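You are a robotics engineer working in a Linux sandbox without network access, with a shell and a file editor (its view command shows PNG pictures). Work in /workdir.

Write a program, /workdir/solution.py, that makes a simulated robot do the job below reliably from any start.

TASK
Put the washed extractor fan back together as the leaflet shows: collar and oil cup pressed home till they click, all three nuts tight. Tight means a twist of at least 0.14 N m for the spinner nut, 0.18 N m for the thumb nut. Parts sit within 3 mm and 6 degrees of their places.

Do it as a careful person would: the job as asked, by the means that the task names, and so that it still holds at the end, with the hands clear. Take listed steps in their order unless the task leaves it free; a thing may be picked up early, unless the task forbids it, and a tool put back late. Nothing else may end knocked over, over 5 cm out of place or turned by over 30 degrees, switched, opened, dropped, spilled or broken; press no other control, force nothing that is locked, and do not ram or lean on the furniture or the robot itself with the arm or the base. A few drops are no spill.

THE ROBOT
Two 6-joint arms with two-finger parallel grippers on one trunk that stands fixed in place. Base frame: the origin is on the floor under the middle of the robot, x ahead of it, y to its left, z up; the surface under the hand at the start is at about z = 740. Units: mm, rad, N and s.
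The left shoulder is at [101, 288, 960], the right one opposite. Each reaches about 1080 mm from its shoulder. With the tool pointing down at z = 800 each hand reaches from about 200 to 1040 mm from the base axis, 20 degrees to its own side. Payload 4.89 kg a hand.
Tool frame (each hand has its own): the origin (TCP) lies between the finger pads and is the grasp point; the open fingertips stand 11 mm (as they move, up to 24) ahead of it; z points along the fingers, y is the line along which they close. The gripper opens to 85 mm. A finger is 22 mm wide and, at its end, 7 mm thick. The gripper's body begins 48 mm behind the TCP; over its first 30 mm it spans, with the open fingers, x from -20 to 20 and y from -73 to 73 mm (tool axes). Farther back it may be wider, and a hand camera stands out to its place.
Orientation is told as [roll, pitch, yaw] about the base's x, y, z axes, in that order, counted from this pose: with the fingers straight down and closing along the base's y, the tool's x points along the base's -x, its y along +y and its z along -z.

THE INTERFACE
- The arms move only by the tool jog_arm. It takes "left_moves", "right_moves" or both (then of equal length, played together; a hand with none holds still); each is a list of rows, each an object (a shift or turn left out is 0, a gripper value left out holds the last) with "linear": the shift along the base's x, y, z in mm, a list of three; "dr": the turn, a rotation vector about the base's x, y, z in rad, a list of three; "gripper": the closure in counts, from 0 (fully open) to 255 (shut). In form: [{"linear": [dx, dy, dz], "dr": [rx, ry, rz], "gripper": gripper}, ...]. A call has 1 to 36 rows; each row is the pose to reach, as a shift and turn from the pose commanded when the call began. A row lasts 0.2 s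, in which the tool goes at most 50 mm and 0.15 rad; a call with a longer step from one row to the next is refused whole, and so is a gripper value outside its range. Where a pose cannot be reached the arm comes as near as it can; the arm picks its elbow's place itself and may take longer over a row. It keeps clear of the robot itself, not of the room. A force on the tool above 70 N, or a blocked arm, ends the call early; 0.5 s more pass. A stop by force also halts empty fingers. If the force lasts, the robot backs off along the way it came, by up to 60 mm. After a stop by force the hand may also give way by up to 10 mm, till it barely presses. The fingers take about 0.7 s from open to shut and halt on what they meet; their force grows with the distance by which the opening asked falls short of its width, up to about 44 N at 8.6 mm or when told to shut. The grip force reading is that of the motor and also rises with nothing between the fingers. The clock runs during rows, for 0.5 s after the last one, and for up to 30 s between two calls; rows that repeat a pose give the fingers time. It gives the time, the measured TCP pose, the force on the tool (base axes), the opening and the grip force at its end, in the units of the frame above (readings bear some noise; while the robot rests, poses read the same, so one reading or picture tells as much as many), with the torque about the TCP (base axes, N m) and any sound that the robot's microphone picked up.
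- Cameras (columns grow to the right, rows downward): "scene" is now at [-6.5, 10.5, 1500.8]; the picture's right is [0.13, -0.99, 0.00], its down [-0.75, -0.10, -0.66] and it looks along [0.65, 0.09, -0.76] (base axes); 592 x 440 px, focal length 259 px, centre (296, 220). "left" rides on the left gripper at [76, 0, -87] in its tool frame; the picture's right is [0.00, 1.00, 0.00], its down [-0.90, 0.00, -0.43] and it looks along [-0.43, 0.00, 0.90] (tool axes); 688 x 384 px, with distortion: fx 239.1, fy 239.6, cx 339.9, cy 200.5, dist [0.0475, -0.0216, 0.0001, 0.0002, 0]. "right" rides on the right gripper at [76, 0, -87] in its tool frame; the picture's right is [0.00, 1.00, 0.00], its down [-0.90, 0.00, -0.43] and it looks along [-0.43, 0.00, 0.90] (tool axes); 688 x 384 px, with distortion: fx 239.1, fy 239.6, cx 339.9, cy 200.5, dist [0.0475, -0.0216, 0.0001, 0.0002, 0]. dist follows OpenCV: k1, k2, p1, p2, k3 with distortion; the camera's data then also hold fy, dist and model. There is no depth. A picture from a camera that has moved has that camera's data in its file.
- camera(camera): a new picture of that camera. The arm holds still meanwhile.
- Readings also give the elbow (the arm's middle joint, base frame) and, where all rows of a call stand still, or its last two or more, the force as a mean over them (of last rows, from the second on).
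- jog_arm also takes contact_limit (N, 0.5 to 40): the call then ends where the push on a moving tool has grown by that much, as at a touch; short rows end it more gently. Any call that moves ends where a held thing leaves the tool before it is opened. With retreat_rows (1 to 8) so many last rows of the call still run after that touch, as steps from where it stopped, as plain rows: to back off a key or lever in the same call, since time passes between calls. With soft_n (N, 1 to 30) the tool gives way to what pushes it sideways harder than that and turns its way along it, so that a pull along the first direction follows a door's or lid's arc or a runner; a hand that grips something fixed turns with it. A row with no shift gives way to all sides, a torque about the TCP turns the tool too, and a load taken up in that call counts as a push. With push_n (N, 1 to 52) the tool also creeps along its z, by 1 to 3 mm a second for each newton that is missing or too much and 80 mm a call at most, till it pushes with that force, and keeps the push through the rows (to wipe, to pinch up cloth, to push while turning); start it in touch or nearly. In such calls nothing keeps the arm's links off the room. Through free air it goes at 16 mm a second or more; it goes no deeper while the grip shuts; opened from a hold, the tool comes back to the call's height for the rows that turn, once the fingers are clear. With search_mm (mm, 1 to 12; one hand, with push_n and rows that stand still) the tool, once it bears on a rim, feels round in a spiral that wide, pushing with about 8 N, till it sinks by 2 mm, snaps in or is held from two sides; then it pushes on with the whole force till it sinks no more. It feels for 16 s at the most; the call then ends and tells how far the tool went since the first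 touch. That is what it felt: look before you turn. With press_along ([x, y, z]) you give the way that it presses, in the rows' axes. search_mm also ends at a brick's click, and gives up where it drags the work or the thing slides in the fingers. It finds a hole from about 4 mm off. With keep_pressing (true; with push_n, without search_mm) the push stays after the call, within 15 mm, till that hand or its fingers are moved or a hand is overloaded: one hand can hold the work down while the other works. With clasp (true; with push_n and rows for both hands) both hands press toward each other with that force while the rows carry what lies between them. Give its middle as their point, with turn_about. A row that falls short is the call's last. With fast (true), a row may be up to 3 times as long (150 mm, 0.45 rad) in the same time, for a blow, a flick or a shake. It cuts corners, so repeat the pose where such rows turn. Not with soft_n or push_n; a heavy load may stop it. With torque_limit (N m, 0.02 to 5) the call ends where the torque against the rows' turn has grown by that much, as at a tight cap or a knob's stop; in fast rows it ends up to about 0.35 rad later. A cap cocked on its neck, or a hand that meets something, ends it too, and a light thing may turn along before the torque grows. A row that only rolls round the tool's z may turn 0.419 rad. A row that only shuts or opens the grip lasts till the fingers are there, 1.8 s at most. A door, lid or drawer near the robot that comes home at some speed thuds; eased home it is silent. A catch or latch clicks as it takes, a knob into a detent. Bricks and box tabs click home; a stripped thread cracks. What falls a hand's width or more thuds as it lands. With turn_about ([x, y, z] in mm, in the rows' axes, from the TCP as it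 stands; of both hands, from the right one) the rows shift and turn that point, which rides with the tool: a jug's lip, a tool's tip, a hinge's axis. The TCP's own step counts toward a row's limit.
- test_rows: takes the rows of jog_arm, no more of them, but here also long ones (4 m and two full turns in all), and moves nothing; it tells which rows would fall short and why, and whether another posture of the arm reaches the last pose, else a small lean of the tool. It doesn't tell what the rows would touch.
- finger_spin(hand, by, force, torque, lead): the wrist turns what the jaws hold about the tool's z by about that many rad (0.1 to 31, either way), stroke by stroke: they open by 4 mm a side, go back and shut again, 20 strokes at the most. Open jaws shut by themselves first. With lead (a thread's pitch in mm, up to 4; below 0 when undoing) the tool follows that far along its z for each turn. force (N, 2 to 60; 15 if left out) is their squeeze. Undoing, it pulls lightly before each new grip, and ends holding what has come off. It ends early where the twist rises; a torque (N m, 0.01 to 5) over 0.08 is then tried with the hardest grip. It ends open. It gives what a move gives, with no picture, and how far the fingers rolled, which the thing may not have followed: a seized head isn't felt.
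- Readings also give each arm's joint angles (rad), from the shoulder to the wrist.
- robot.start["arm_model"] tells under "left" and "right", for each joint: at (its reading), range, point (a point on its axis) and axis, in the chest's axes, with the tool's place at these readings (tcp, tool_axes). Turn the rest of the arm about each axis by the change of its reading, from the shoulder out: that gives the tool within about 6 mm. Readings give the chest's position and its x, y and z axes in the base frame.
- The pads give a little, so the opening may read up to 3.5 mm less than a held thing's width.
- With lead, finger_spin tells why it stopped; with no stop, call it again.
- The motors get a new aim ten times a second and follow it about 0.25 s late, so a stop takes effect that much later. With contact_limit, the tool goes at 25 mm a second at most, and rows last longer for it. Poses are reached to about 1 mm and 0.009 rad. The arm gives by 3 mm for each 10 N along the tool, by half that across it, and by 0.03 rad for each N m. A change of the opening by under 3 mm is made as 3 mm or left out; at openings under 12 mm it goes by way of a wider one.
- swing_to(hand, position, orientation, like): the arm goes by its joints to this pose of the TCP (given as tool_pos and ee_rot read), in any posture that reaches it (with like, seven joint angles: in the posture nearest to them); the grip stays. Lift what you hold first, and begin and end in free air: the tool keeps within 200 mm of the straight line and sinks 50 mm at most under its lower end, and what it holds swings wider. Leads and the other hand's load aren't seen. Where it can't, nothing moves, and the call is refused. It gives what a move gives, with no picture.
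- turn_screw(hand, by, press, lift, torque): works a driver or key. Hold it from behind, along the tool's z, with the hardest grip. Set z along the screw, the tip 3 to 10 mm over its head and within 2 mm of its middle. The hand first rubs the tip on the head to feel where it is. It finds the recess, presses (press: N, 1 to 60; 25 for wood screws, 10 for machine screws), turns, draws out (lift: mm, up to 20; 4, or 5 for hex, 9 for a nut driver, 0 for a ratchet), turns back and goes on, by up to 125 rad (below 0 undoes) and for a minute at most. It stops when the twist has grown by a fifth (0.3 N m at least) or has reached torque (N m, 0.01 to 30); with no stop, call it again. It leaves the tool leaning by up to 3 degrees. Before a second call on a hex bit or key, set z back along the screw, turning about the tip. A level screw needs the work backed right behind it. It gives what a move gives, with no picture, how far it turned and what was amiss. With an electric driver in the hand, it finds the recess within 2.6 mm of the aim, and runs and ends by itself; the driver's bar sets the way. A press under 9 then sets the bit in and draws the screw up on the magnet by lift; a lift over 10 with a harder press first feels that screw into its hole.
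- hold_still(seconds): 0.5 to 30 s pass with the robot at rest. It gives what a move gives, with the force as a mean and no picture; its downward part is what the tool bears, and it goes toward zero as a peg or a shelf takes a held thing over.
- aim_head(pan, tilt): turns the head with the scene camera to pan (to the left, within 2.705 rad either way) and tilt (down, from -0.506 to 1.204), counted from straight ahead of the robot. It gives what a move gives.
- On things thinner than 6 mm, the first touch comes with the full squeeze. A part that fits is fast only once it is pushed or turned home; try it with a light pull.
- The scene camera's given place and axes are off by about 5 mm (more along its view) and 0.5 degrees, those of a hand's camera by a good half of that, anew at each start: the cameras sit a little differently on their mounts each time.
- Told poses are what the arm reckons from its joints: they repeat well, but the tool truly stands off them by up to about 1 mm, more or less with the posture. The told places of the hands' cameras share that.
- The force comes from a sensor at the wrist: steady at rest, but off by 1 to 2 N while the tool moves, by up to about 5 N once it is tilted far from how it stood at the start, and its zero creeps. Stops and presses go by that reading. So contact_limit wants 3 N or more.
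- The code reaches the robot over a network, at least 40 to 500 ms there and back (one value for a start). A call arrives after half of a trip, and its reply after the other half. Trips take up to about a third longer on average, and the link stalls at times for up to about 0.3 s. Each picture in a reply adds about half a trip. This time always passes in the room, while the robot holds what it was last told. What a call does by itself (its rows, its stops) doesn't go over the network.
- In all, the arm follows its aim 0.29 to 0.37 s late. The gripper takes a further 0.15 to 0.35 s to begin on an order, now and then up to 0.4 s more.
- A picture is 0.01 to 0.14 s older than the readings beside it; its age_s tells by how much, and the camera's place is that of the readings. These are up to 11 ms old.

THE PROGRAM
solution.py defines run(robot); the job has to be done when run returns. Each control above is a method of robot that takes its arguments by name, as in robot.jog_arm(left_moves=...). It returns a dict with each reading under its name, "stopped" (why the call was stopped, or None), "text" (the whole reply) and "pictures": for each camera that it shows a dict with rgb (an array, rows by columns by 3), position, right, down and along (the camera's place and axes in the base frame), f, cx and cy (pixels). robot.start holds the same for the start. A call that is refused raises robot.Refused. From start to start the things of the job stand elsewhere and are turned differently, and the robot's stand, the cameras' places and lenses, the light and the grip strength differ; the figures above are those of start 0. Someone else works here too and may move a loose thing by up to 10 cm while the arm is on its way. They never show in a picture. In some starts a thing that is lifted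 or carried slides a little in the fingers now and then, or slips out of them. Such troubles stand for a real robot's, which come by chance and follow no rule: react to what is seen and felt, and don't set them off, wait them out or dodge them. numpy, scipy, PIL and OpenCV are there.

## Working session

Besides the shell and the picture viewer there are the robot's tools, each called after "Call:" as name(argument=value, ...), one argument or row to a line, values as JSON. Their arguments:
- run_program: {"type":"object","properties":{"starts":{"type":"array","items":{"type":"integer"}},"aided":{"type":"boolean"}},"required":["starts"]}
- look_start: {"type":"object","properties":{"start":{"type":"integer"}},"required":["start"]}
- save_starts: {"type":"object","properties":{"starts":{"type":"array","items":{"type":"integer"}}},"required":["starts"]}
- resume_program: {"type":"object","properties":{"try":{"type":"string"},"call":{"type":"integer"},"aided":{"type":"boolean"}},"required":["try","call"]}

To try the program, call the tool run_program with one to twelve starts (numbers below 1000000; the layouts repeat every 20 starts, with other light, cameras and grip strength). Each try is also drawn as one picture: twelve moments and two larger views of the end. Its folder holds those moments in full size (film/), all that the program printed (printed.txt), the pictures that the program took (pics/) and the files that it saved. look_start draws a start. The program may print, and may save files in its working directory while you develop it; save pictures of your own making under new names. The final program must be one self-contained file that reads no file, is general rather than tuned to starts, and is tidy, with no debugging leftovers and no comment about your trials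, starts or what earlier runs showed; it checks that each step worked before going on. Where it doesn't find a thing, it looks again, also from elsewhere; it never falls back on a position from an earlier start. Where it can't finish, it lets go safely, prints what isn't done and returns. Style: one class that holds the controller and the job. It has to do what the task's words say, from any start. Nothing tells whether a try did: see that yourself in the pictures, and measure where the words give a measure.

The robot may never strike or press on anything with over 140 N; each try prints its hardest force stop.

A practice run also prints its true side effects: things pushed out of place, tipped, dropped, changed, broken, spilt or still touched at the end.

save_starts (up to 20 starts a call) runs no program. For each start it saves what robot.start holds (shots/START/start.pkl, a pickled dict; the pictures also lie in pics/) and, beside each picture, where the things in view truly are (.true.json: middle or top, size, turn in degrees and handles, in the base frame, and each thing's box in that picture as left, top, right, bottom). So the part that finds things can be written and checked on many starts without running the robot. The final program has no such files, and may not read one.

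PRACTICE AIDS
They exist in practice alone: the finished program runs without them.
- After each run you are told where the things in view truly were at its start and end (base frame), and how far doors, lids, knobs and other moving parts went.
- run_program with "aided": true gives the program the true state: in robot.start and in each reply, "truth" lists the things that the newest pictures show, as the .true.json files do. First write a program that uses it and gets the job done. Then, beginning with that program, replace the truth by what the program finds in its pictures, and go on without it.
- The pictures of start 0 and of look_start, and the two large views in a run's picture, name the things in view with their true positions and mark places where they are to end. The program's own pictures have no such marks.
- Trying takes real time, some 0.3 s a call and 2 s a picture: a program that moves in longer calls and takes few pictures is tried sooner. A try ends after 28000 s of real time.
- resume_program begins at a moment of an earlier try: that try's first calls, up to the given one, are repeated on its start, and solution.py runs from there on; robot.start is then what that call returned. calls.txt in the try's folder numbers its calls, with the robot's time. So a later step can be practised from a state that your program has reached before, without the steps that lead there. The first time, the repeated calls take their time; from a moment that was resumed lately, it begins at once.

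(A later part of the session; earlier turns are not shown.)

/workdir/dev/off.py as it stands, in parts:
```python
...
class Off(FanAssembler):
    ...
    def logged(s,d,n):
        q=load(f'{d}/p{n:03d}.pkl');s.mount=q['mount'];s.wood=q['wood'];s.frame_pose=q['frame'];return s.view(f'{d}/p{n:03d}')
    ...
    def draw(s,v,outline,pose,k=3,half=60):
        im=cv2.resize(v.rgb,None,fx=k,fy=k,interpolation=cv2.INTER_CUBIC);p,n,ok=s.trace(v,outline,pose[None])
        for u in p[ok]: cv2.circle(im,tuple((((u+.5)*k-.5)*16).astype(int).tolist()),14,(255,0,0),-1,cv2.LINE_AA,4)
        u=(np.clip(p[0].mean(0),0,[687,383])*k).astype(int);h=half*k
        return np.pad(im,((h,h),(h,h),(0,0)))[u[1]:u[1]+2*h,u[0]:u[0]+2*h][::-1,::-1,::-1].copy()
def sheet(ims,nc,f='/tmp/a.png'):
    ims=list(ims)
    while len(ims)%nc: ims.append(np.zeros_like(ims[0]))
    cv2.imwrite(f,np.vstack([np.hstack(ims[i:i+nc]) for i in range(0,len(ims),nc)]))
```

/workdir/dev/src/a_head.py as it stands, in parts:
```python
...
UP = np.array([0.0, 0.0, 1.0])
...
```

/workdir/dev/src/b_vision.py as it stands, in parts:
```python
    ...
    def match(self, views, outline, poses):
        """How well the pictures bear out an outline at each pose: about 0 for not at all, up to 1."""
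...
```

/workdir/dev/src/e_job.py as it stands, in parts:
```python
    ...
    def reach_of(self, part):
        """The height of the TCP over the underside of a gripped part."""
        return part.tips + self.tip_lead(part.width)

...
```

Call:
run_program(
  starts=[1],
  aided=true,
)

```text
start 1: the program ran to its end; ended at 719 s after 243 calls; force stops 0; side effects: fan frame is still touched; picture: runs/015_start1/film.png
truly, at the start (base frame, mm): fan frame middle [643.0, -15.0, 785.0], turned 6.0 degrees; fan propeller middle [656.0, -327.0, 756.0], turned -46.0 degrees; fan guard middle [782.0, 283.0, 774.0], turned -115.0 degrees; shaft collar middle [450.0, -23.0, 746.0], turned -99.0 degrees; spinner nut middle [488.0, -94.0, 753.0], turned -165.0 degrees; oil cup middle [488.0, -196.0, 755.0], turned 113.0 degrees; thumb nut middle [440.0, 83.0, 750.0], turned 13.0 degrees; thumb nut middle [407.0, 166.0, 750.0], turned -52.0 degrees; brass nut middle [587.0, 510.0, 749.0], turned -90.0 degrees; brass nut middle [507.0, 510.0, 749.0], turned -90.0 degrees; leaflet middle [885.0, -125.0, 873.0], turned -88.0 degrees
truly, at the end (base frame, mm): fan frame middle [643.0, -14.0, 785.0], turned 6.0 degrees; fan propeller middle [645.0, -13.0, 802.0], turned -46.0 degrees; fan guard middle [642.0, -15.0, 834.0], turned -174.0 degrees; shaft collar middle [643.0, -14.0, 780.0], turned -103.0 degrees; spinner nut middle [643.0, -14.0, 831.0], turned -158.0 degrees; oil cup middle [739.0, -92.0, 815.0], turned 113.0 degrees; thumb nut middle [486.0, -122.0, 753.0], turned 165.0 degrees; thumb nut middle [723.0, 85.0, 815.0], turned -74.0 degrees; chestnut dish middle [512.0, -490.0, 758.0], turned -50.0 degrees; omelette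 dish middle [512.0, -575.0, 758.0], turned 110.0 degrees; lotus root dish middle [597.0, -490.0, 758.0], turned -170.0 degrees; roe dish middle [597.0, -575.0, 758.0], turned -130.0 degrees; fish cake dish middle [512.0, -660.0, 758.0], turned 30.0 degrees; bean dish middle [597.0, -660.0, 758.0], turned -90.0 degrees; prawn dish middle [682.0, -490.0, 758.0], turned 70.0 degrees; pea dish middle [682.0, -575.0, 758.0], turned -10.0 degrees
Traceback (most recent call last):
  File "solution.py", line 779, in run
    try: spy.job.run()
         ~~~~~~~~~~~^^
  File "solution.py", line 712, in run
    self.install(part, place)
    ~~~~~~~~~~~~^^^^^^^^^^^^^
  File "solution.py", line 757, in g
    try: r = f(self, *a, **k)
             ~^^^^^^^^^^^^^^^
  File "solution.py", line 698, in install
    self.tighten(hand, part)
    ~~~~~~~~~~~~^^^^^^^^^^^^
  File "solution.py", line 757, in g
    try: r = f(self, *a, **k)
             ~^^^^^^^^^^^^^^^
  File "solution.py", line 682, in tighten
    raise RuntimeError(f'the {part.name} did not come tight')
RuntimeError: the thumb nut did not come tight
```

```bash
cd /workdir; tail -n +19 $(ls -d runs/* | tail -1)/log.txt | grep -v -e ' fetch' -e ' spot ' -e ' take ' | sed 's/   */ /g; s/ 0\. 0\. / /' | cut -c1-220
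```

```text
 #54 p19 t98 line_up (right collar 0.01) -> 27.16 
 #55 jog_arm t102 {'contact_limit': 5} [644.2, -16.1, 802.2] [0.0, 0.002, 0.003] F [-0.4, 0.7, 0.7] w 27.6 stopped in row 17 (right hand): touch None 
 #55 p19 t102 lower (right collar 27.16) -> None 
 #56 jog_arm t105 {'push_n': 32} [644.8, -15.7, 797.8] [0.0, -0.004, 0.005] F [-5.5, -4.0, 31.2] w 27.3 None snap 
 #57 jog_arm t108 {'push_n': 2} [644.8, -15.7, 797.8] [0.0, -0.002, 0.005] F [2.9, 0.3, 2.4] w 27.3 None None 
 #57 p19 t108 press_home (right collar) -> None 
 #59 p19 t111 install (collar) -> None 
 #63 p20 t114 measure_frame (right) -> view [642.4 -15.8 740. 5.7] 0.74 err [-0.6 -0.8] off [-1.4 0.1 -0. ]
 #66 p21 t118 refine (view propeller) -> [ 653.2 -328.7 740. 0. ] score 0.49 intool [ -2.1 2. -170.5] err [-2.8 -1.7 0. ] yaw 46.0 tilt 0
 #66 p21 t118 grip_yaw (propeller) -> 0.00 
 #69 p22 t123 refine (view propeller) -> [ 653.2 -328.4 740. 0. ] score 0.57 intool [ 0.4 -0.5 -66.1] err [-2.8 -1.4 0. ] yaw 46.0 tilt 0
 #70 jog_arm t125 {'contact_limit': 6} [654.8, -329.1, 783.0] [0.0, -0.007, 0.003] F [-0.8, -0.7, 0.4] w 58.0 None None 
 #71 p23 t125 refine (view propeller) -> [ 653.3 -328.6 740. 0. ] score 0.57 intool [ -0.1 0.4 -42.7] err [-2.7 -1.6 0. ] yaw 46.0 tilt 0
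 #77 p24 t135 refine (view propeller) -> [643.1 -15.8 832. -0.4] score 0.54 intool [ 0.8 -0.1 -43.7] err [-1.9 -1.8 -0. ] yaw 46.6 tilt 0
 #79 p25 t136 refine (view propeller) -> [643.1 -15.8 832. -0.4] score 0.54 intool [ 0.8 -0.1 -43.7] err [-1.9 -1.8 -0. ] yaw 46.6 tilt 0
 #81 p26 t138 refine (view propeller) -> [642.3 -15.7 832.4 -0.4] score 0.54 intool [ 1.4 -0.1 -44.1] err [-1.7 -1.7 -0.6] yaw 46.6 tilt 0
 #81 p26 t138 line_up (right propeller -0.00) -> 44.15 
 #82 jog_arm t142 {'contact_limit': 5} [643.5, -15.7, 829.0] [0.0, 0.0, -0.003] F [-0.1, 0.3, 1.1] w 38.8 stopped in row 14 (right hand): touch None 
 #82 p26 t142 lower (right propeller 44.15) -> None 
 #84 p26 t145 install (propeller) -> None 
 #88 p27 t147 measure_frame (right) -> view [642.5 -15.5 740. 5.8] 0.75 err [-0.5 -0.5] off [-1.8 0.4 0.1]
 #90 p28 t149 refine (view spinner nut) -> [486.6 -93.8 740. 0. ] score 0.67 intool [ -1.2 0.6 -170.1] err [-1.4 0.2 0. ] yaw -15.0 tilt 0
 #90 p28 t149 grip_yaw (spinner nut) -> 0.00 
 #93 p29 t153 refine (view spinner nut) -> [486.4 -94. 740. 0. ] score 0.59 intool [ 0.3 0.1 -60.3] err [-1.6 -0. 0. ] yaw -15.0 tilt 0
 #94 jog_arm t156 {'contact_limit': 6} [488.3, -94.2, 768.6] [0.002, 0.001, -0.003] F [-0.4, 0.4, 1.0] w 50.8 None None 
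 #95 p30 t156 refine (view spinner nut) -> [486.3 -93.8 740. 0. ] score 0.67 intool [ -0.3 0.3 -28.4] err [-1.7 0.2 0. ] yaw -15.0 tilt 0
 #101 p31 t165 refine (view spinner nut) -> [642.6 -15.6 832.2 0.5] score 0.45 intool [ -0.1 -0.2 -30.1] err [-0.4 -0.6 0.2] yaw -14.5 tilt 0
 #101 p31 t165 line_up (right spinner nut 0.00) -> 30.14 
 #102 jog_arm t167 {'contact_limit': 5} [643.9, -15.6, 855.6] [-0.002, -0.003, 0.005] F [-1.2, 0.0, 2.3] w 31.6 stopped in row 4 (right hand): touch None 
 #102 p31 t167 lower (right spinner nut 30.14) -> None 
 #103 jog_arm t169 {'push_n': 5} [643.9, -15.6, 855.6] [-0.002, -0.003, 0.005] F [-1.6, -0.4, 3.1] w 31.6 None None 
 #104 finger_spin t237 {'by': 31, 'force': 15, 'torque': 0.21, 'lead': 1.25} [643.3, -15.8, 852.7] [0.012, 0.007, -2.262] F [0.2, 0.0, -0.4] w 48.0 None None 17.977
 #105 finger_spin t304 {'by': 31, 'force': 15, 'torque': 0.21, 'lead': 1.25} [643.2, -15.8, 849.0] [0.002, 0.003, -2.262] F [-0.2, -0.5, -0.4] w 48.0 None None 15.708
 #106 finger_spin t340 {'by': 31, 'force': 15, 'torque': 0.21, 'lead': 1.25} [643.6, -15.4, 848.5] [-0.005, -0.003, -0.068] F [0.2, -0.7, 0.3] w 48.0 the twist at the wrist rose to the torque asked for None 3.613
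 #106 p31 t340 tighten (right spinner nut) -> None 
 #108 p31 t343 install (spinner nut) -> None 
 #112 p32 t345 measure_frame (right) -> view [642.4 -15.8 740. 5.8] 0.75 err [-0.6 -0.8] off [-1.7 0.2 -0. ]
 #114 p33 t347 refine (view oil cup) -> [ 487. -196.4 740. 0. ] score 0.64 intool [ -0.3 -1.2 -170.4] err [-1. -0.4 0. ] yaw 67.0 tilt 0
 #114 p33 t347 grip_yaw (oil cup) -> 0.00 
 #117 p34 t351 refine (view oil cup) -> [ 487. -196.3 740. 0. ] score 0.63 intool [ 0.8 0.5 -65.7] err [-1. -0.3 0. ] yaw 67.0 tilt 0
 #118 jog_arm t354 {'contact_limit': 6} [488.9, -196.7, 777.9] [-0.002, 0.005, 0.0] F [0.2, 1.0, 0.4] w 48.0 None None 
 #119 p35 t354 refine (view oil cup) -> [ 487.4 -195.9 740. 0. ] score 0.55 intool [ 0. 0.4 -37.9] err [-0.6 0.1 0. ] yaw 67.0 tilt 0
 #126 p36 t366 refine (view oil cup) -> [736.1 -94. 814.1 0. ] score 0.53 intool [ -1.5 0. -35.4] err [-1.9 0. 2.1] yaw 68.0 tilt 1
 #128 p37 t367 refine (view oil cup) -> [737. -93.9 814.1 0. ] score 0.55 intool [ -1.6 0. -35.4] err [-2. 0.1 2.1] yaw 68.0 tilt 1
 #130 p38 t369 refine (view oil cup) -> [738.5 -92.8 814. 0. ] score 0.55 intool [ -1. 0. -35.7] err [-1.5 0.2 2. ] yaw 68.0 tilt 0
 #132 p39 t370 refine (view oil cup) -> [736.7 -94. 814.2 0. ] score 0.54 intool [ -1.6 0. -35.3] err [-2.3 -0. 2.2] yaw 68.0 tilt 1
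 #134 p40 t372 refine (view oil cup) -> [738.1 -93.9 813.9 0. ] score 0.55 intool [ -1.5 0. -35.4] err [-1.9 0.1 1.9] yaw 68.0 tilt 0
 #135 p40 t373 line_up (right oil cup 0.00) -> 35.41 
 #136 jog_arm t375 {'contact_limit': 5} [740.8, -93.3, 843.0] [0.0, 0.0, 0.0] F [-0.8, -0.1, 0.7] w 29.4 stopped in row 4 (right hand): touch None 
 #137 jog_arm t384 {'push_n': 10, 'search_mm': 5} [739.4, -92.4, 838.5] [-0.014, 0.007, 0.009] F [0.6, 1.7, 1.2] w 29.4 stopped in row 12 (right hand): it sank and bears again, or is held from two sides None 
 #138 jog_arm t386 {'push_n': 2} [739.5, -92.6, 838.4] [-0.016, 0.007, 0.009] F [-0.4, 0.3, 2.6] w 29.4 None None 
 #138 p40 t386 lower (right oil cup 35.41) -> None 
 #139 jog_arm t390 {'push_n': 22} [739.6, -92.6, 837.0] [-0.012, 0.005, 0.009] F [-5.7, -2.1, 22.5] w 29.4 None snap 
 #140 jog_arm t392 {'push_n': 2} [739.6, -92.6, 836.9] [-0.011, 0.005, 0.009] F [-1.2, -0.3, 2.2] w 29.4 None None 
 #140 p40 t392 press_home (right oil cup) -> None 
 #142 p40 t396 install (oil cup) -> None 
 #148 p41 t406 measure_frame (left) -> view [643. -15.3 740. 5.8] 0.64 err [-0. -0.3] off [-0.5 -0.4 0.1]
 #151 p42 t412 refine (view guard) -> [781.6 282.9 740. 65.4] score 0.91 intool [ 1.6 -0. -169.5] err [-0.4 -0.1 0. ] yaw 0.4 tilt 0
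 #151 p42 t412 grip_yaw (guard) -> 1.14 
 #154 p43 t417 refine (view guard) -> [781.6 282.7 740. 65.6] score 0.86 intool [ 0.3 -0.1 -101.8] err [-0.4 -0.3 0. ] yaw 0.6 tilt 0
 #155 jog_arm t419 {'contact_limit': 6} [781.7, 282.9, 817.8] [0.002, 0.0, 1.145] F [0.0, -0.2, 0.5] w 62.3 None None 
 #156 p44 t419 refine (view guard) -> [781.4 282.4 740. 65.7] score 0.67 intool [ -0. -0.3 -77.8] err [-0.6 -0.6 0. ] yaw 0.7 tilt 0
 #163 p45 t431 refine (view guard) -> [645. -15.1 823.2 -0.1 -0.2 6.2] score 0.68 intool [ 1.8 -0.2 -79. ] err [ 1. -0.1 -0.8] yaw 0.2 tilt 0
 #165 p46 t433 refine (view guard) -> [641.2 -15. 825. 0.7 -0.4 5.6] score 0.63 intool [ 0.2 0. -76.8] err [-0.8 0. 2. ] yaw 0.6 tilt 0
 #167 p47 t434 refine (view guard) -> [644.9 -15.9 822.6 -0. -0.2 5.7] score 0.67 intool [ 1.9 -0.2 -79.1] err [ 0.9 0.1 -0.4] yaw 0.7 tilt 0
 #169 p48 t436 refine (view guard) -> [642.7 -15.1 823. 0. -0.1 6.1] score 0.70 intool [ 1.7 -0.2 -78.9] err [ 0.7 -0.1 -0. ] yaw 0.1 tilt 0
 #171 p49 t438 refine (view guard) -> [643.1 -14.9 823.2 0.4 -0.5 5.7] score 0.68 intool [ 1.7 -0.2 -79.1] err [ 1.1 -0.9 0.2] yaw 0.7 tilt 0
 #172 p49 t439 line_up (left guard 0.01) -> 79.06 
 #173 jog_arm t442 {'contact_limit': 5} [641.9, -15.3, 878.1] [0.0, 0.0, 0.096] F [2.9, -0.4, 3.2] w 44.0 None None 
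 #173 p49 t442 lower (left guard 79.06) -> None 
 #175 p49 t445 install (guard) -> None 
 #179 p50 t447 measure_frame (left) -> view [643.3 -15.4 740. 5.9] 0.66 err [ 0.3 -0.4] off [-0.6 -0.1 0.1]
 #181 p51 t450 refine (view thumb nut) -> [407.6 165.1 740. 0. ] score 0.48 intool [ 2. -1.6 -170.2] err [ 0.6 -0.9 0. ] yaw 52.0 tilt 0
 #181 p51 t450 grip_yaw (thumb nut) -> 0.00 
 #184 p52 t454 refine (view thumb nut) -> [407. 165.4 740. 0. ] score 0.48 intool [ -0.5 0.1 -54.6] err [ 0. -0.6 0. ] yaw 52.0 tilt 0
 #185 jog_arm t457 {'contact_limit': 6} [407.8, 165.3, 767.7] [-0.002, 0.005, 0.0] F [0.1, -1.0, 0.6] w 45.0 None None 
 #186 p53 t457 refine (view thumb nut) -> [406.8 165.3 740. 0. ] score 0.45 intool [ -0.4 0.6 -27.6] err [-0.2 -0.7 0. ] yaw 52.0 tilt 0
 #193 p54 t469 refine (view thumb nut) -> [727.4 83.5 819.3 0. ] score 0.38 intool [ 3.9 -0.2 -32.3] err [ 3.4 -0.5 -4.7] yaw 51.0 tilt 1
 #195 p55 t470 refine (view thumb nut) -> [721.2 83.2 822. 0. ] score 0.40 intool [ 1.4 -0.3 -29.6] err [ 1.2 -0.8 -2. ] yaw 51.0 tilt 1
 #197 p56 t472 refine (view thumb nut) -> [725.9 83.4 819.1 0. ] score 0.36 intool [ 4. -0.2 -32.4] err [ 3.9 -0.6 -4.9] yaw 51.0 tilt 1
 #199 p57 t474 refine (view thumb nut) -> [721.1 83.1 822.1 0. ] score 0.41 intool [ 1.3 -0.2 -29.5] err [ 1.1 -0.9 -1.9] yaw 51.0 tilt 1
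 #201 p58 t475 refine (view thumb nut) -> [723.3 83.8 822.9 0. ] score 0.38 intool [ 0.6 -0.4 -28.7] err [ 0.3 -0.2 -1.1] yaw 51.0 tilt 1
 #202 p58 t476 line_up (left thumb nut 0.00) -> 28.70 
 #203 jog_arm t478 {'contact_limit': 5} [723.4, 84.0, 839.8] [-0.002, -0.002, 0.002] F [0.5, -0.6, 1.4] w 26.7 stopped in row 6 (left hand): touch None 
 #203 p58 t478 lower (left thumb nut 28.70) -> None 
 #204 jog_arm t480 {'push_n': 5} [723.4, 84.0, 839.8] [-0.002, -0.003, 0.0] F [-0.8, 0.1, 4.4] w 26.7 None None 
 #205 finger_spin t547 {'by': 31, 'force': 15, 'torque': 0.27, 'lead': 1.25} [723.3, 84.3, 837.5] [0.01, -0.014, -2.962] F [0.3, -0.4, 0.4] w 39.7 None None 18.675
 #206 finger_spin t612 {'by': 31, 'force': 15, 'torque': 0.27, 'lead': 1.25} [723.6, 84.4, 835.0] [0.003, -0.01, -2.965] F [0.4, -0.3, 0.3] w 40.3 None None 15.708
 #207 finger_spin t648 {'by': 31, 'force': 15, 'torque': 0.27, 'lead': 1.25} [723.9, 84.2, 834.4] [-0.004, 0.007, -0.492] F [0.1, -0.9, 0.3] w 40.3 the twist at the wrist rose to the torque asked for None 3.508
 #207 p58 t648 tighten (left thumb nut) -> None 
 #209 p58 t651 install (thumb nut) -> None 
 #214 p59 t655 measure_frame (left) -> view [643.2 -15.2 740. 6.1] 0.65 err [ 0.2 -1.2] off [-0.5 -0.4 -0.1]
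 #216 p60 t658 refine (view thumb nut) -> [440.2 82.8 740. 0. ] score 0.49 intool [ -0.3 0.5 -170.4] err [ 0.2 -0.2 0. ] yaw -13.0 tilt 0
 #216 p60 t658 grip_yaw (thumb nut) -> 0.00 
 #219 p61 t662 refine (view thumb nut) -> [439.8 82.8 740. 0. ] score 0.48 intool [ -0.7 0.4 -54.7] err [-0.2 -0.2 0. ] yaw -13.0 tilt 0
 #220 jog_arm t664 {'contact_limit': 6} [440.5, 83.3, 767.6] [0.007, 0.0, 0.003] F [0.4, -0.6, 0.2] w 45.3 None None 
 #221 p62 t664 refine (view thumb nut) -> [439.6 83. 740. 0. ] score 0.47 intool [ -0.2 -0.5 -28. ] err [-0.4 -0. 0. ] yaw -13.0 tilt 0
 #227 p63 t674 refine (view thumb nut) -> [ 570.3 -114.1 816.8 0.5] score 0.35 intool [ 6.5 -0.1 -34.4] err [ 5.3 -0.1 -6.2] yaw -13.5 tilt 1
 #229 p64 t676 refine (view thumb nut) -> [ 562.1 -114. 817.8 0.5] score 0.38 intool [ 5.8 0. -33.3] err [ 5.1 -0. -5.2] yaw -13.5 tilt 1
 #231 p65 t678 refine (view thumb nut) -> [ 551.7 -114.4 822.1 0.5] score 0.33 intool [ -5.4 -0.5 -29. ] err [-6.3 -0.4 -1.9] yaw -13.5 tilt 1
 #233 p66 t680 refine (view thumb nut) -> [ 574.8 -113.7 817.9 0.5] score 0.31 intool [ 5.6 0.1 -33. ] err [ 4.8 0.3 -5.1] yaw -13.5 tilt 1
 #235 p67 t682 refine (view thumb nut) -> [ 564.2 -115.1 817.1 0.5] score 0.37 intool [ 6.2 -0.1 -34.1] err [ 5.2 -0.1 -5.9] yaw -13.5 tilt 1
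 #236 p67 t684 line_up (left thumb nut 0.01) -> 34.03 
 #237 jog_arm t685 {'contact_limit': 5} [557.8, -114.1, 845.5] [-0.003, 0.005, 0.003] F [0.4, -0.7, 1.1] w 26.4 stopped in row 4 (left hand): touch None 
 #237 p67 t685 lower (left thumb nut 34.03) -> None 
 #238 jog_arm t687 {'push_n': 5} [557.8, -114.1, 845.4] [-0.003, 0.003, 0.003] F [-0.2, 0.0, 4.6] w 26.4 None None 
 #239 finger_spin t709 {'by': 31, 'force': 15, 'torque': 0.27, 'lead': 1.25} [558.2, -113.7, 842.3] [0.007, 0.007, -0.171] F [0.1, -0.8, 0.3] w 0.0 the grip shut on nothing None 3.316
 #240 finger_spin t712 {'by': 31, 'force': 15, 'torque': 0.27, 'lead': 1.25} [558.2, -113.7, 842.3] [0.007, 0.007, -0.171] F [0.3, -0.7, 0.1] w 0.0 the jaws are shut, and hold nothing None 0.0
 #241 finger_spin t714 {'by': 31, 'force': 15, 'torque': 0.27, 'lead': 1.25} [558.2, -113.7, 842.3] [0.007, 0.007, -0.171] F [0.0, -0.8, 0.2] w 0.0 the jaws are shut, and hold nothing None 0.0
 #242 finger_spin t716 {'by': 31, 'force': 15, 'torque': 0.27, 'lead': 1.25} [558.2, -113.7, 842.3] [0.007, 0.007, -0.171] F [0.0, -0.8, 0.1] w 0.0 the jaws are shut, and hold nothing None 0.0
 #243 finger_spin t718 {'by': 31, 'force': 15, 'torque': 0.27, 'lead': 1.25} [558.2, -113.7, 842.3] [0.007, 0.007, -0.171] F [-0.1, -0.9, 0.3] w 0.0 the jaws are shut, and hold nothing None 0.0
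 #243 p67 tighten (left thumb nut) RAISED the thumb nut did not come tight
 #243 p67 install (thumb nut [-90. -90.]) RAISED the thumb nut did not come tight
cpu 24.925263661000002
```

```bash
cd /workdir/dev; cat > t5.py <<'E'
from off import *
o=Off();d='../runs/015_start1';ims=[]
for n,th in ((19,o.collar),(31,o.spinner),(36,o.cup),(53,o.thumb_nut),(54,o.thumb_nut),(63,o.thumb_nut)):
    v=o.logged(d,n);p=np.r_[v.tcp-o.reach_of(th)*UP-[0,0,.5],0,0,0]
    ims.append(o.draw(v,th.outline,p,5,48))
    G=np.tile(p,(25,1));G[:,0]+=np.arange(-6,6.1,.5);print(n,o.match([v],th.outline,G))
sheet(ims,3)
E
python t5.py
```

```text
19 [-0.03 -0.01  0.02  0.02  0.04  0.06  0.11  0.19  0.27  0.39  0.42  0.4   0.41  0.44  0.51  0.51  0.43  0.35  0.29  0.27  0.24  0.22  0.24  0.27  0.32]
31 [0.15 0.1  0.09 0.1  0.12 0.15 0.19 0.3  0.38 0.42 0.43 0.45 0.47 0.5  0.5  0.44 0.33 0.32 0.33 0.33 0.34 0.35 0.34 0.34 0.33]
36 [0.32 0.33 0.35 0.37 0.39 0.42 0.44 0.44 0.41 0.41 0.55 0.59 0.59 0.57 0.53 0.5  0.44 0.39 0.35 0.33 0.31 0.29 0.27 0.27 0.26]
53 [0.31 0.28 0.27 0.29 0.31 0.34 0.39 0.43 0.43 0.44 0.43 0.44 0.46 0.41 0.38 0.32 0.26 0.23 0.21 0.21 0.22 0.22 0.21 0.22 0.23]
54 [0.11 0.11 0.1  0.12 0.12 0.12 0.13 0.16 0.2  0.24 0.28 0.32 0.37 0.38 0.37 0.35 0.33 0.27 0.24 0.2  0.16 0.15 0.12 0.12 0.12]
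63 [0.16 0.19 0.15 0.1  0.05 0.03 0.07 0.08 0.12 0.14 0.16 0.19 0.17 0.17 0.24 0.3  0.3  0.28 0.23 0.2  0.18 0.17 0.15 0.13 0.14]
```

View /tmp/a.png

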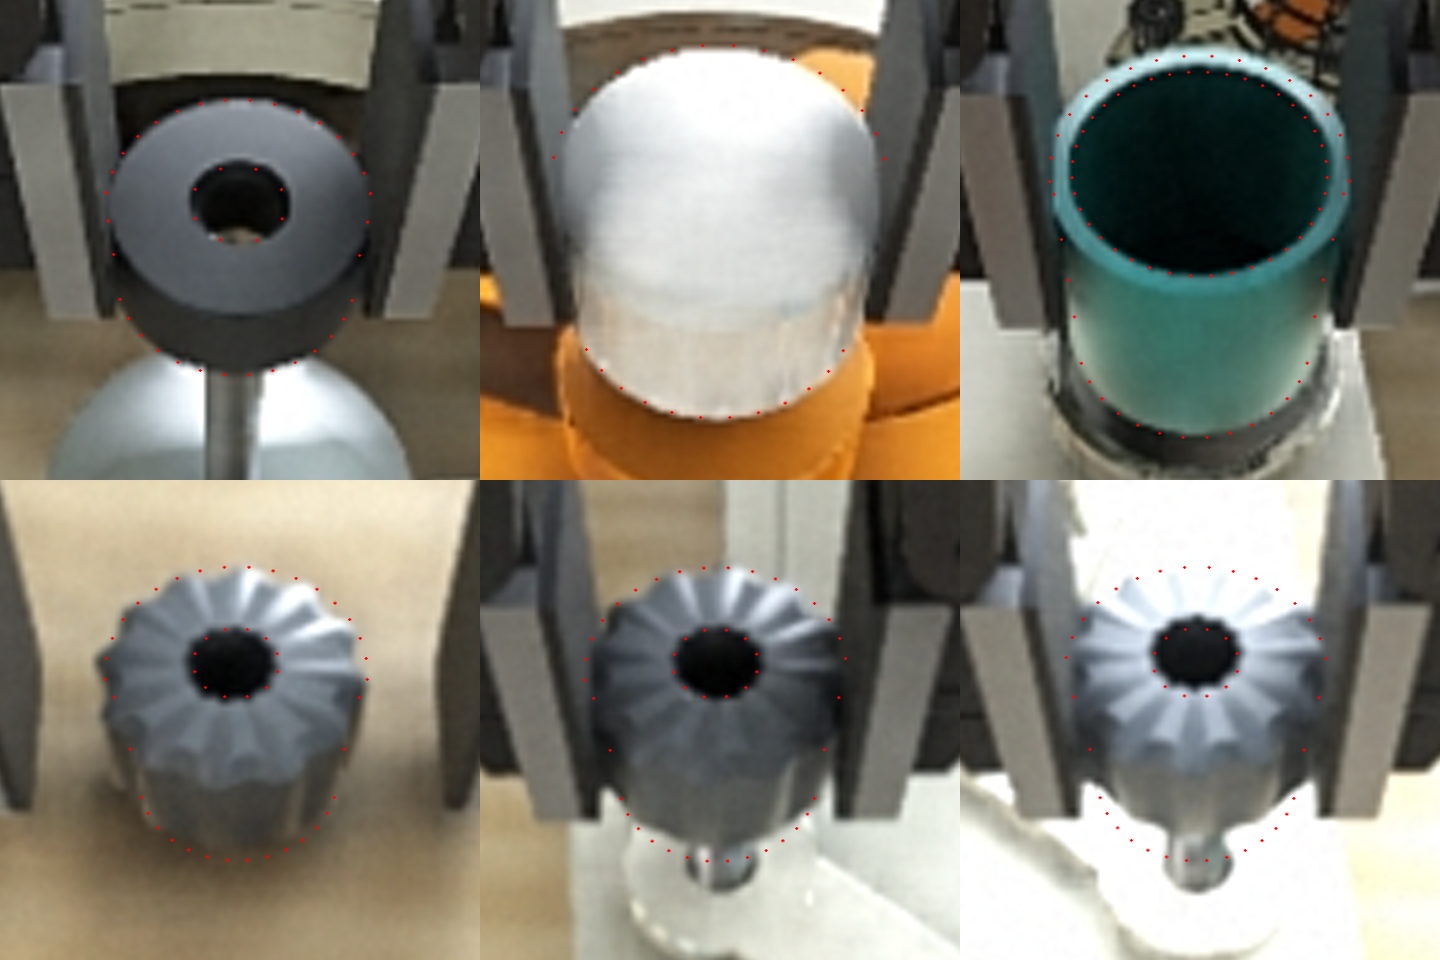

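```bash
cd /workdir && ls dev dev/src runs && cat dev/build.sh && cat dev/src/a_head.py dev/src/b_vision.py
```

```text
dev:
base.py
build.sh
cal.pk
crop.py
e1.py
e10.py
e2.py
e3.py
e4.py
e5.py
e6.py
e7.py
e8.py
e9.py
fit0.py
gg.py
m1.pkl
m1.py
m2.py
mont.py
mont2.py
off.py
sc1.py
src
st1.py
st2.py
t1.py
t2.py
t3.py
t4.py
t5.py
vis.py
wrap.py

dev/src:
a_head.py
b_vision.py
c_arms.py
d_find.py
e_job.py

runs:
002_start0
003_start0
004_start0
005_start0
006_start0
007_start0
009_start11
009_start13
009_start14
009_start17
009_start18
009_start19
009_start2
009_start5
009_start8
010_start1
010_start3
010_start7
011_start10
011_start2
011_start4
011_start5
011_start6
011_start8
011_start9
012_start5
013_start1
014_start1
015_start1
#!/bin/bash
# build.sh [dev [scenario]]
cd /workdir/dev
python - "$@" <<'P'
import sys,glob
s='\n'.join(open(f).read() for f in sorted(glob.glob('src/*.py')))
if len(sys.argv)>1: s+=open('wrap.py').read()
if len(sys.argv)>2: s+='\n'+open(sys.argv[2]).read()
compile(s,'solution.py','exec');open('../solution.py','w').write(s)
P
"""Puts the washed extractor fan back together in the leaflet's order.

Collar, propeller and spinner nut go on the shaft, the oil cup into its ring, the guard over
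the two studs and the thumb nuts onto them. Things are found by fitting their outlines to the
pictures of the hand cameras. A pose is [x, y, z, tilt about x, tilt about y, yaw] of the middle
of a thing's underside, in mm and rad.
"""
from types import SimpleNamespace

import cv2
import numpy as np
from scipy.ndimage import gaussian_filter1d
from scipy.optimize import least_squares
from scipy.spatial.transform import Rotation

TABLE = 740.0
WORK_AREA = np.array([[230.0, -520.0], [930.0, 520.0]])

FRAME_HALF = 110.0
FRAME_HEIGHT = 60.0
FRAME_HOLE = 78.0
RING_PLACE = np.array([87.0, -87.0])
STUD_PLACE = np.array([90.0, 90.0])
GUARD_RINGS = ((36.0, 50.0), (50.8, 47.8), (65.8, 44.8))

# The hand camera in the frame of a tool that points down at yaw 0: its place, and its right, down and along.
CAMERA_PLACE = np.array([-76.0, 0.0, 87.0])
CAMERA_AXES = np.array([[0.0, 1.0, 0.0], [0.9026, 0.0, 0.4305], [0.4305, 0.0, -0.9026]]).T
UP = np.array([0.0, 0.0, 1.0])

SIDES = {'left': 1.0, 'right': -1.0}
TRAVEL_HEIGHT = TABLE + 170.0
SURVEY_HEIGHT = TABLE + 340.0
SURVEY_SPOTS = (((420.0, 230.0), (680.0, 230.0)),
                ((520.0, 330.0), (740.0, 170.0)),
                ((340.0, 170.0), (600.0, 170.0), (760.0, 340.0)))
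PARKING = (480.0, 520.0)


class FanAssembler:
    """The controller of both arms and the job itself. A step that goes wrong raises RuntimeError."""

    def __init__(self, robot):
        self.robot = robot
        self.state = robot.start
        self.clicked = False
        self.wood = {}
        self.mount = {hand: np.zeros(6) for hand in SIDES}
        self.offset = {hand: np.zeros(3) for hand in SIDES}
        self.calibrated = set()
        self.frame_pose = None
        self.mounted = []
        self.surveys = 0
        self.describe()
    # ------------------------------------------------------------------ shapes

    @staticmethod
    def rim(radius, z, count, cap=0, centre=(0.0, 0.0), arc=(0.0, 2 * np.pi), wire=False):
        """Outline rows of a level circle: point, tangent, the normals of its two faces, wire flag.

        With cap 1 or -1 it is the top or bottom rim of a cylinder and counts only where it is a silhouette.
        """
        angle = arc[0] + (np.arange(count) + 0.5) / count * (arc[1] - arc[0])
        out = np.column_stack([np.cos(angle), np.sin(angle), np.zeros(count)])
        up = np.tile(UP, (count, 1))
        faces = (cap * up, out) if cap else (up, -up)
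        return np.hstack([[*centre, z] + radius * out, np.cross(up, out), *faces, np.full((count, 1), wire)])

    @staticmethod
    def bar(start, end, count, faces=(UP, -UP), wire=False):
        """Outline rows of a straight edge."""
        start, way = np.array(start, float), np.subtract(end, start)
        points = start + way * (np.arange(count)[:, None] + 0.5) / count
        return np.hstack([points, np.tile([*way / np.linalg.norm(way), *faces[0], *faces[1], wire], (count, 1))])

    @staticmethod
    def heading(yaw):
        return np.array([np.cos(yaw), np.sin(yaw), 0.0])

    @staticmethod
    def turned(xy, yaw):
        cos, sin = np.cos(yaw), np.sin(yaw)
        return np.asarray(xy) @ np.array([[cos, sin], [-sin, cos]])

    def cylinder(self, top, foot, height):
        rows = [self.rim(top, height, 32, cap=1), self.rim(foot, 0.0, 32, cap=-1)]
        half = np.pi / 16
        for yaw in np.arange(16) * 2 * half:
            out, faces = self.heading(yaw), (self.heading(yaw - half), self.heading(yaw + half))
            rows.append(self.bar(foot * out, top * out + height * UP, round(height / 8), faces))
        return np.vstack(rows)

    def frame_outline(self):
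        corners = [[*self.turned([FRAME_HALF, FRAME_HALF], k * np.pi / 2), FRAME_HEIGHT] for k in range(5)]
        return np.vstack([self.bar(corners[k], corners[k + 1], 30) for k in range(4)])

    def guard_ribs(self):
        ways = [self.heading(k * np.pi / 8) for k in range(16)]
        return np.vstack([self.bar(r * way + z * UP, (r + 8) * way + (z - 1.4) * UP, 2, wire=True)
                          for way in ways for r, z in ((39.5, 49.4), (54.5, 46.8))])

    def guard_lugs(self):
        rows = []
        for yaw in (np.pi / 4, 5 * np.pi / 4):
            way, side = self.heading(yaw), self.heading(yaw + np.pi / 2)
            hole = np.linalg.norm(STUD_PLACE) * way[:2]
            rows += [self.rim(12.8, 4.0, 16, centre=hole, arc=(yaw - 2.0, yaw + 2.0)), self.rim(4.2, 4.0, 10, centre=hole)]
            rows += [self.bar(94 * way + s * side + 4 * UP, 114 * way + s * side + 4 * UP, 4) for s in (-9.0, 9.0)]
        return np.vstack(rows)

    def describe(self):
        """The things of the job.

        Each has an outline, spots on top that show its colour, and a size. A part also has the width at
        which it is gripped and the height of the fingertips on it; mouth and seat are the heights of its
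        underside over the table where it meets its pin or ring and where it is home.
        """
        rim, cylinder = self.rim, self.cylinder

        def thing(name, colour, spots, outline, **sizes):
            return SimpleNamespace(name=name, colour=colour, spots=np.vstack(spots)[:, :3], outline=np.vstack(outline),
                                   **{'press': 0, 'twist': 0, **sizes}, guesses=[])

        self.frame = thing('frame', 'pale', [rim(94.0, 60.0, 12)], [rim(FRAME_HOLE, 60.0, 60)], radius=FRAME_HALF)
        self.collar = thing('collar', 'dark', [rim(9.0, 12.0, 6)], [cylinder(13.9, 13.6, 12.0), rim(4.9, 12.0, 8)],
                            radius=14.0, height=12.0, width=27.5, tips=3.0, mouth=89.0, seat=34.0, press=32)
        self.propeller = thing('propeller', 'orange', [rim(12.0, 32.0, 8), rim(57.0, 10.0, 22)],
                               [rim(19.8, 32.0, 32), rim(3.9, 32.0, 16)],
                               radius=73.0, height=32.0, width=39.5, tips=20.5, mouth=89.0, seat=46.0)
        self.spinner = thing('spinner nut', 'pale', [rim(8.0, 24.0, 6)], [cylinder(16.6, 16.4, 21.0)],
                             radius=16.5, height=25.0, width=33.0, tips=6.0, mouth=89.0, seat=78.0, twist=0.21)
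        self.cup = thing('oil cup', 'teal', [rim(9.0, 30.0, 6)], [cylinder(14.8, 14.2, 30.0), rim(12.6, 30.0, 40)],
                         radius=15.0, height=30.0, width=29.5, tips=14.0, mouth=68.0, seat=60.0, press=22)
        self.guard = thing('guard', 'pale', [rim(12.0, 67.0, 6)],
                           [rim(21.9, 66.0, 24, cap=1)] + [rim(r, z, 32, wire=True) for r, z in GUARD_RINGS],
                           radius=88.0, height=68.0, width=43.5, tips=56.0, mouth=80.0, seat=60.0)
        self.thumb_nut = thing('thumb nut', 'dark', [rim(9.0, 20.0, 6)], [cylinder(13.3, 11.6, 19.0), rim(4.3, 20.0, 12)],
                               radius=13.5, height=20.0, width=27.0, tips=4.0, mouth=80.0, seat=64.5, twist=0.27)
        self.frame_edges = self.frame_outline()
        self.guard_details = np.vstack([self.guard_ribs(), self.guard_lugs()])
        self.parts = [self.collar, self.propeller, self.spinner, self.cup, self.guard, self.thumb_nut]

    # ------------------------------------------------------------------ pictures

    def look(self, hand):
        """Takes a picture with a hand's camera and prepares it for matching."""
        picture = self.robot.camera(camera=hand)['pictures'][hand]
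        left, _, right = np.linalg.svd(np.array([picture['right'], picture['down'], picture['along']]).T)
        axes, eye = left @ right, np.array(picture['position'], float)
        tool = axes @ CAMERA_AXES.T
        image = np.log(picture['rgb'].astype(np.float32) + 12)
        smooth = cv2.GaussianBlur(image, (0, 0), 0.8)
        down, across = np.gradient(smooth, axis=(0, 1))
        wires = smooth[..., 2] - cv2.GaussianBlur(image[..., 2], (0, 0), 3.0)
        edges = np.dstack([(across * across).sum(2), (across * down).sum(2), (down * down).sum(2), wires])
        view = SimpleNamespace(
            hand=hand, eye=eye, axes=axes, tool=tool, tcp=eye - tool @ CAMERA_PLACE, image=image, smooth=smooth,
            edges=edges, focal=np.array([picture['f'], picture.get('fy', picture['f'])]),
            middle=np.array([picture['cx'], picture['cy']]) - 0.5, lens=picture.get('dist', [0.0] * 5),
            opening=self.reading(hand, 'grip_width'))
        self.offset[hand] = view.tcp - self.reading(hand, 'tool_pos')
        if hand not in self.wood:
            points = self.grid(WORK_AREA.mean(0), 300.0, 10.0, TABLE)[:, :3]
            self.wood[hand] = np.median(self.sample(smooth, self.project(view, points))[self.in_sight(view, points)], 0)
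        return view

    def camera_pose(self, view, mount=None):
        """Place and axes of the camera, corrected for how it really sits on the hand."""
        mount = self.mount[view.hand] if mount is None else mount
        return view.eye + view.axes @ mount[:3], view.axes @ Rotation.from_rotvec(mount[3:]).as_matrix()

    def project(self, view, points, mount=None):
        eye, axes = self.camera_pose(view, mount)
        local = (points - eye) @ axes
        flat = local[..., :2] / np.maximum(local[..., 2:], 1.0)
        square = np.minimum((flat * flat).sum(-1, keepdims=True), 3.0)
        k1, k2, _, _, k3 = view.lens
        return flat * (1 + square * (k1 + square * (k2 + square * k3))) * view.focal + view.middle

    @staticmethod
    def sample(image, pixels):
        flat = pixels.reshape(-1, 1, 2).astype(np.float32)
        parts = [cv2.remap(image, flat[i:i + 30000], None, cv2.INTER_LINEAR) for i in range(0, len(flat), 30000)]
        return np.vstack(parts).reshape(*pixels.shape[:-1], -1)

    def in_sight(self, view, points):
        """Which points are in the picture and hidden neither by the fingers nor by the frame."""
        pixels = self.project(view, points)
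        seen = ((pixels > 4) & (pixels < np.array(view.image.shape[1::-1]) - 5)).all(-1)
        ray = (points - view.eye) @ view.tool
        tips = -self.tip_lead(view.opening)
        for x in (-12.0, 12.0):
            share = (x - CAMERA_PLACE[0]) / np.maximum(ray[..., 0], 1e-6)
            side, rise = np.abs(ray[..., 1]) * share, CAMERA_PLACE[2] + ray[..., 2] * share - tips
            finger = (side > view.opening / 2 - 2) & (side < view.opening / 2 + 12 + 0.8 * rise)
            seen &= (share > 1) | (rise < -3) | ~(finger | (rise > 55))
        if self.frame_pose is not None:
            below = self.frame_pose[2] + FRAME_HEIGHT - 1 - points[..., 2:]
            crossing = points + (view.eye - points) * below / (view.eye[2] - points[..., 2:])
            seen &= (below[..., 0] < 0) | ~self.on_deck(crossing, 2.0)
        return seen

    def on_deck(self, points, margin):
        """Which points lie straight over or under the frame's top face."""
        local = self.turned(points[..., :2] - self.frame_pose[:2], -self.frame_pose[5])
        return (np.abs(local).max(-1) < FRAME_HALF + margin) & (np.linalg.norm(local, axis=-1) > FRAME_HOLE - margin)

    # ------------------------------------------------------------------ matching

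    @staticmethod
    def grid(centre, span, step, z):
        """Upright poses on a square grid about a centre."""
        steps = np.arange(-int(span / step), int(span / step) + 1) * step
        poses = np.zeros((len(steps) ** 2, 6))
        poses[:, :2] = np.stack(np.meshgrid(steps, steps), -1).reshape(-1, 2) + centre[:2]
        poses[:, 2] = z
        return poses

    @staticmethod
    def yawed(pose, yaws):
        poses = np.tile(pose, (len(yaws), 1))
        poses[:, 5] = yaws
        return poses

    @staticmethod
    def placed(vectors, poses):
        """Vectors of a thing's own frame, turned as each of the poses is."""
        return vectors @ Rotation.from_euler('zxy', poses[:, [5, 3, 4]]).as_matrix().transpose(0, 2, 1)

    def trace(self, view, outline, poses):
        """Pixels, their normals and their visibility for an outline at each of the poses."""
        points, tangents, face, other = (self.placed(outline[:, i:i + 3], poses) for i in (0, 3, 6, 9))
        points = points + poses[:, None, :3]
        sight = points - view.eye
        seen = self.in_sight(view, points) & ((face * sight).sum(-1) * (other * sight).sum(-1) < 0)
        pixels = self.project(view, points)
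        along = self.project(view, points + 0.5 * tangents) - pixels
        along /= np.linalg.norm(along, axis=-1, keepdims=True) + 1e-9
        return pixels, along[..., ::-1] * [1, -1], seen

    def match(self, views, outline, poses):
        """How well the pictures bear out an outline at each pose: about 0 for not at all, up to 1."""
        total, count = np.zeros(len(poses)), np.zeros(len(poses))
        for view in views:
            for start in range(0, len(poses), 1000):
                some = slice(start, start + 1000)
                pixels, normals, seen = self.trace(view, outline, poses[some])
                xx, xy, yy, wires = np.moveaxis(self.sample(view.edges, pixels), -1, 0)
                nx, ny = np.moveaxis(normals, -1, 0)
                across = nx * nx * xx + 2 * nx * ny * xy + ny * ny * yy
                edge = np.tanh(np.sqrt(np.abs(across)) / 0.08) - np.tanh(np.sqrt(np.abs(xx + yy - across)) / 0.16)
                total[some] += (np.where(outline[:, 12] > 0, np.tanh(wires / 0.06), edge) * seen).sum(1)
                count[some] += seen.sum(1)
        return total / np.maximum(count + 4, 0.35 * len(outline))

    def colour_share(self, views, thing, poses):
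        """The share of a thing's spots that show its colour, judged against the table's wood."""
        hits, count = np.zeros(len(poses)), np.zeros(len(poses))
        points = self.placed(thing.spots, poses) + poses[:, None, :3]
        for view in views:
            seen = self.in_sight(view, points)
            red, green, blue = np.moveaxis(self.sample(view.smooth, self.project(view, points)) - self.wood[view.hand], -1, 0)
            fits = {'pale': (blue - red > 0.1) & (blue > 0.05),
                    'dark': (blue - red > 0.08) & (red < -0.2) & (green - red < 0.35),
                    'teal': green - red > 0.35,
                    'orange': red - blue > 0.35}[thing.colour]
            hits += (fits & seen).sum(1)
            count += seen.sum(1)
        return hits / np.maximum(count, 0.6 * len(thing.spots))

    def search(self, views, thing, poses):
        """The best separate places for a thing among the poses, as (score, pose), best first."""
        share = self.colour_share(views, thing, poses)
        poses, share = poses[share > 0.55], share[share > 0.55]
        if not len(poses):
            return []
        scores = self.match(views, thing.outline, poses) * share
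        found = []
        while len(found) < 5 and scores.max() > 0.1:
            best = scores.argmax()
            found.append((scores[best], poses[best]))
            scores[np.linalg.norm(poses[:, :2] - poses[best, :2], axis=1) < 1.5 * min(thing.radius, 40)] = 0
        return found

    def nearest_edges(self, view, outline, pose, reach):
        """For the visible outline points, the strongest edge or wire within reach pixels across them."""
        pixels, normals, seen = (a[0] for a in self.trace(view, outline, pose[None]))
        steps = np.arange(-reach - 3, reach + 3.01, 0.25)
        line = pixels[:, None] + normals[:, None] * steps[:, None]
        along = normals[:, None, ::-1] * [1, -1]
        profile = sum(self.sample(np.exp(view.image / 2), line + k * along) for k in (-1, 0, 1)) / 3
        profile /= profile.mean((1, 2), keepdims=True) + 1e-6
        edge = 8 * np.linalg.norm(gaussian_filter1d(profile, 2.4, axis=1, order=1), axis=2)
        wire = -60 * gaussian_filter1d(profile[..., 2], 6.0, axis=1, order=2)
        strength = np.where(outline[:, 12:] > 0, wire, edge)
        peak = strength[:, 12:-12].argmax(1) + 12
        before, at, after = (strength[np.arange(len(peak)), peak + k] for k in (-1, 0, 1))
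        shift = steps[peak] + 0.125 * (before - after) / np.minimum(before - 2 * at + after, -1e-9)
        good = seen & (at >= before) & (at >= after) & (at > 0.02)
        return outline[good, :3], (pixels + normals * shift[:, None])[good], normals[good]

    def fit(self, views, outline, pose, spread, reaches=(3.0, 2.0, 1.5), calibrate=False):
        """Refines a pose on the edges; spread is how far each of its values may be off (0 holds it).

        With calibrate the camera's seat on the hand is fitted too.
        """
        hand = views[0].hand
        spread = np.r_[spread, np.array([3.0, 3.0, 3.0, 0.006, 0.006, 0.006]) * calibrate]
        prior = np.r_[pose, np.zeros(6) if calibrate else self.mount[hand]]
        free = np.eye(12)[spread > 0] * spread
        change = np.zeros(len(free))

        def misses(change, found):
            state = prior + change @ free
            errors = [0.5 * change]
            for view, (points, pixels, normals) in zip(views, found):
                points = self.placed(points, state[None, :6])[0] + state[:3]
                errors.append(((self.project(view, points, state[6:] if calibrate else None) - pixels) * normals).sum(1))
            return np.concatenate(errors)

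        for reach in reaches:
            found = [self.nearest_edges(view, outline, pose, reach) for view in views]
            change = least_squares(misses, change, args=(found,), loss='cauchy', f_scale=reach / 5, max_nfev=25).x
            pose, self.mount[hand] = np.split(prior + change @ free, 2)
        return pose
```

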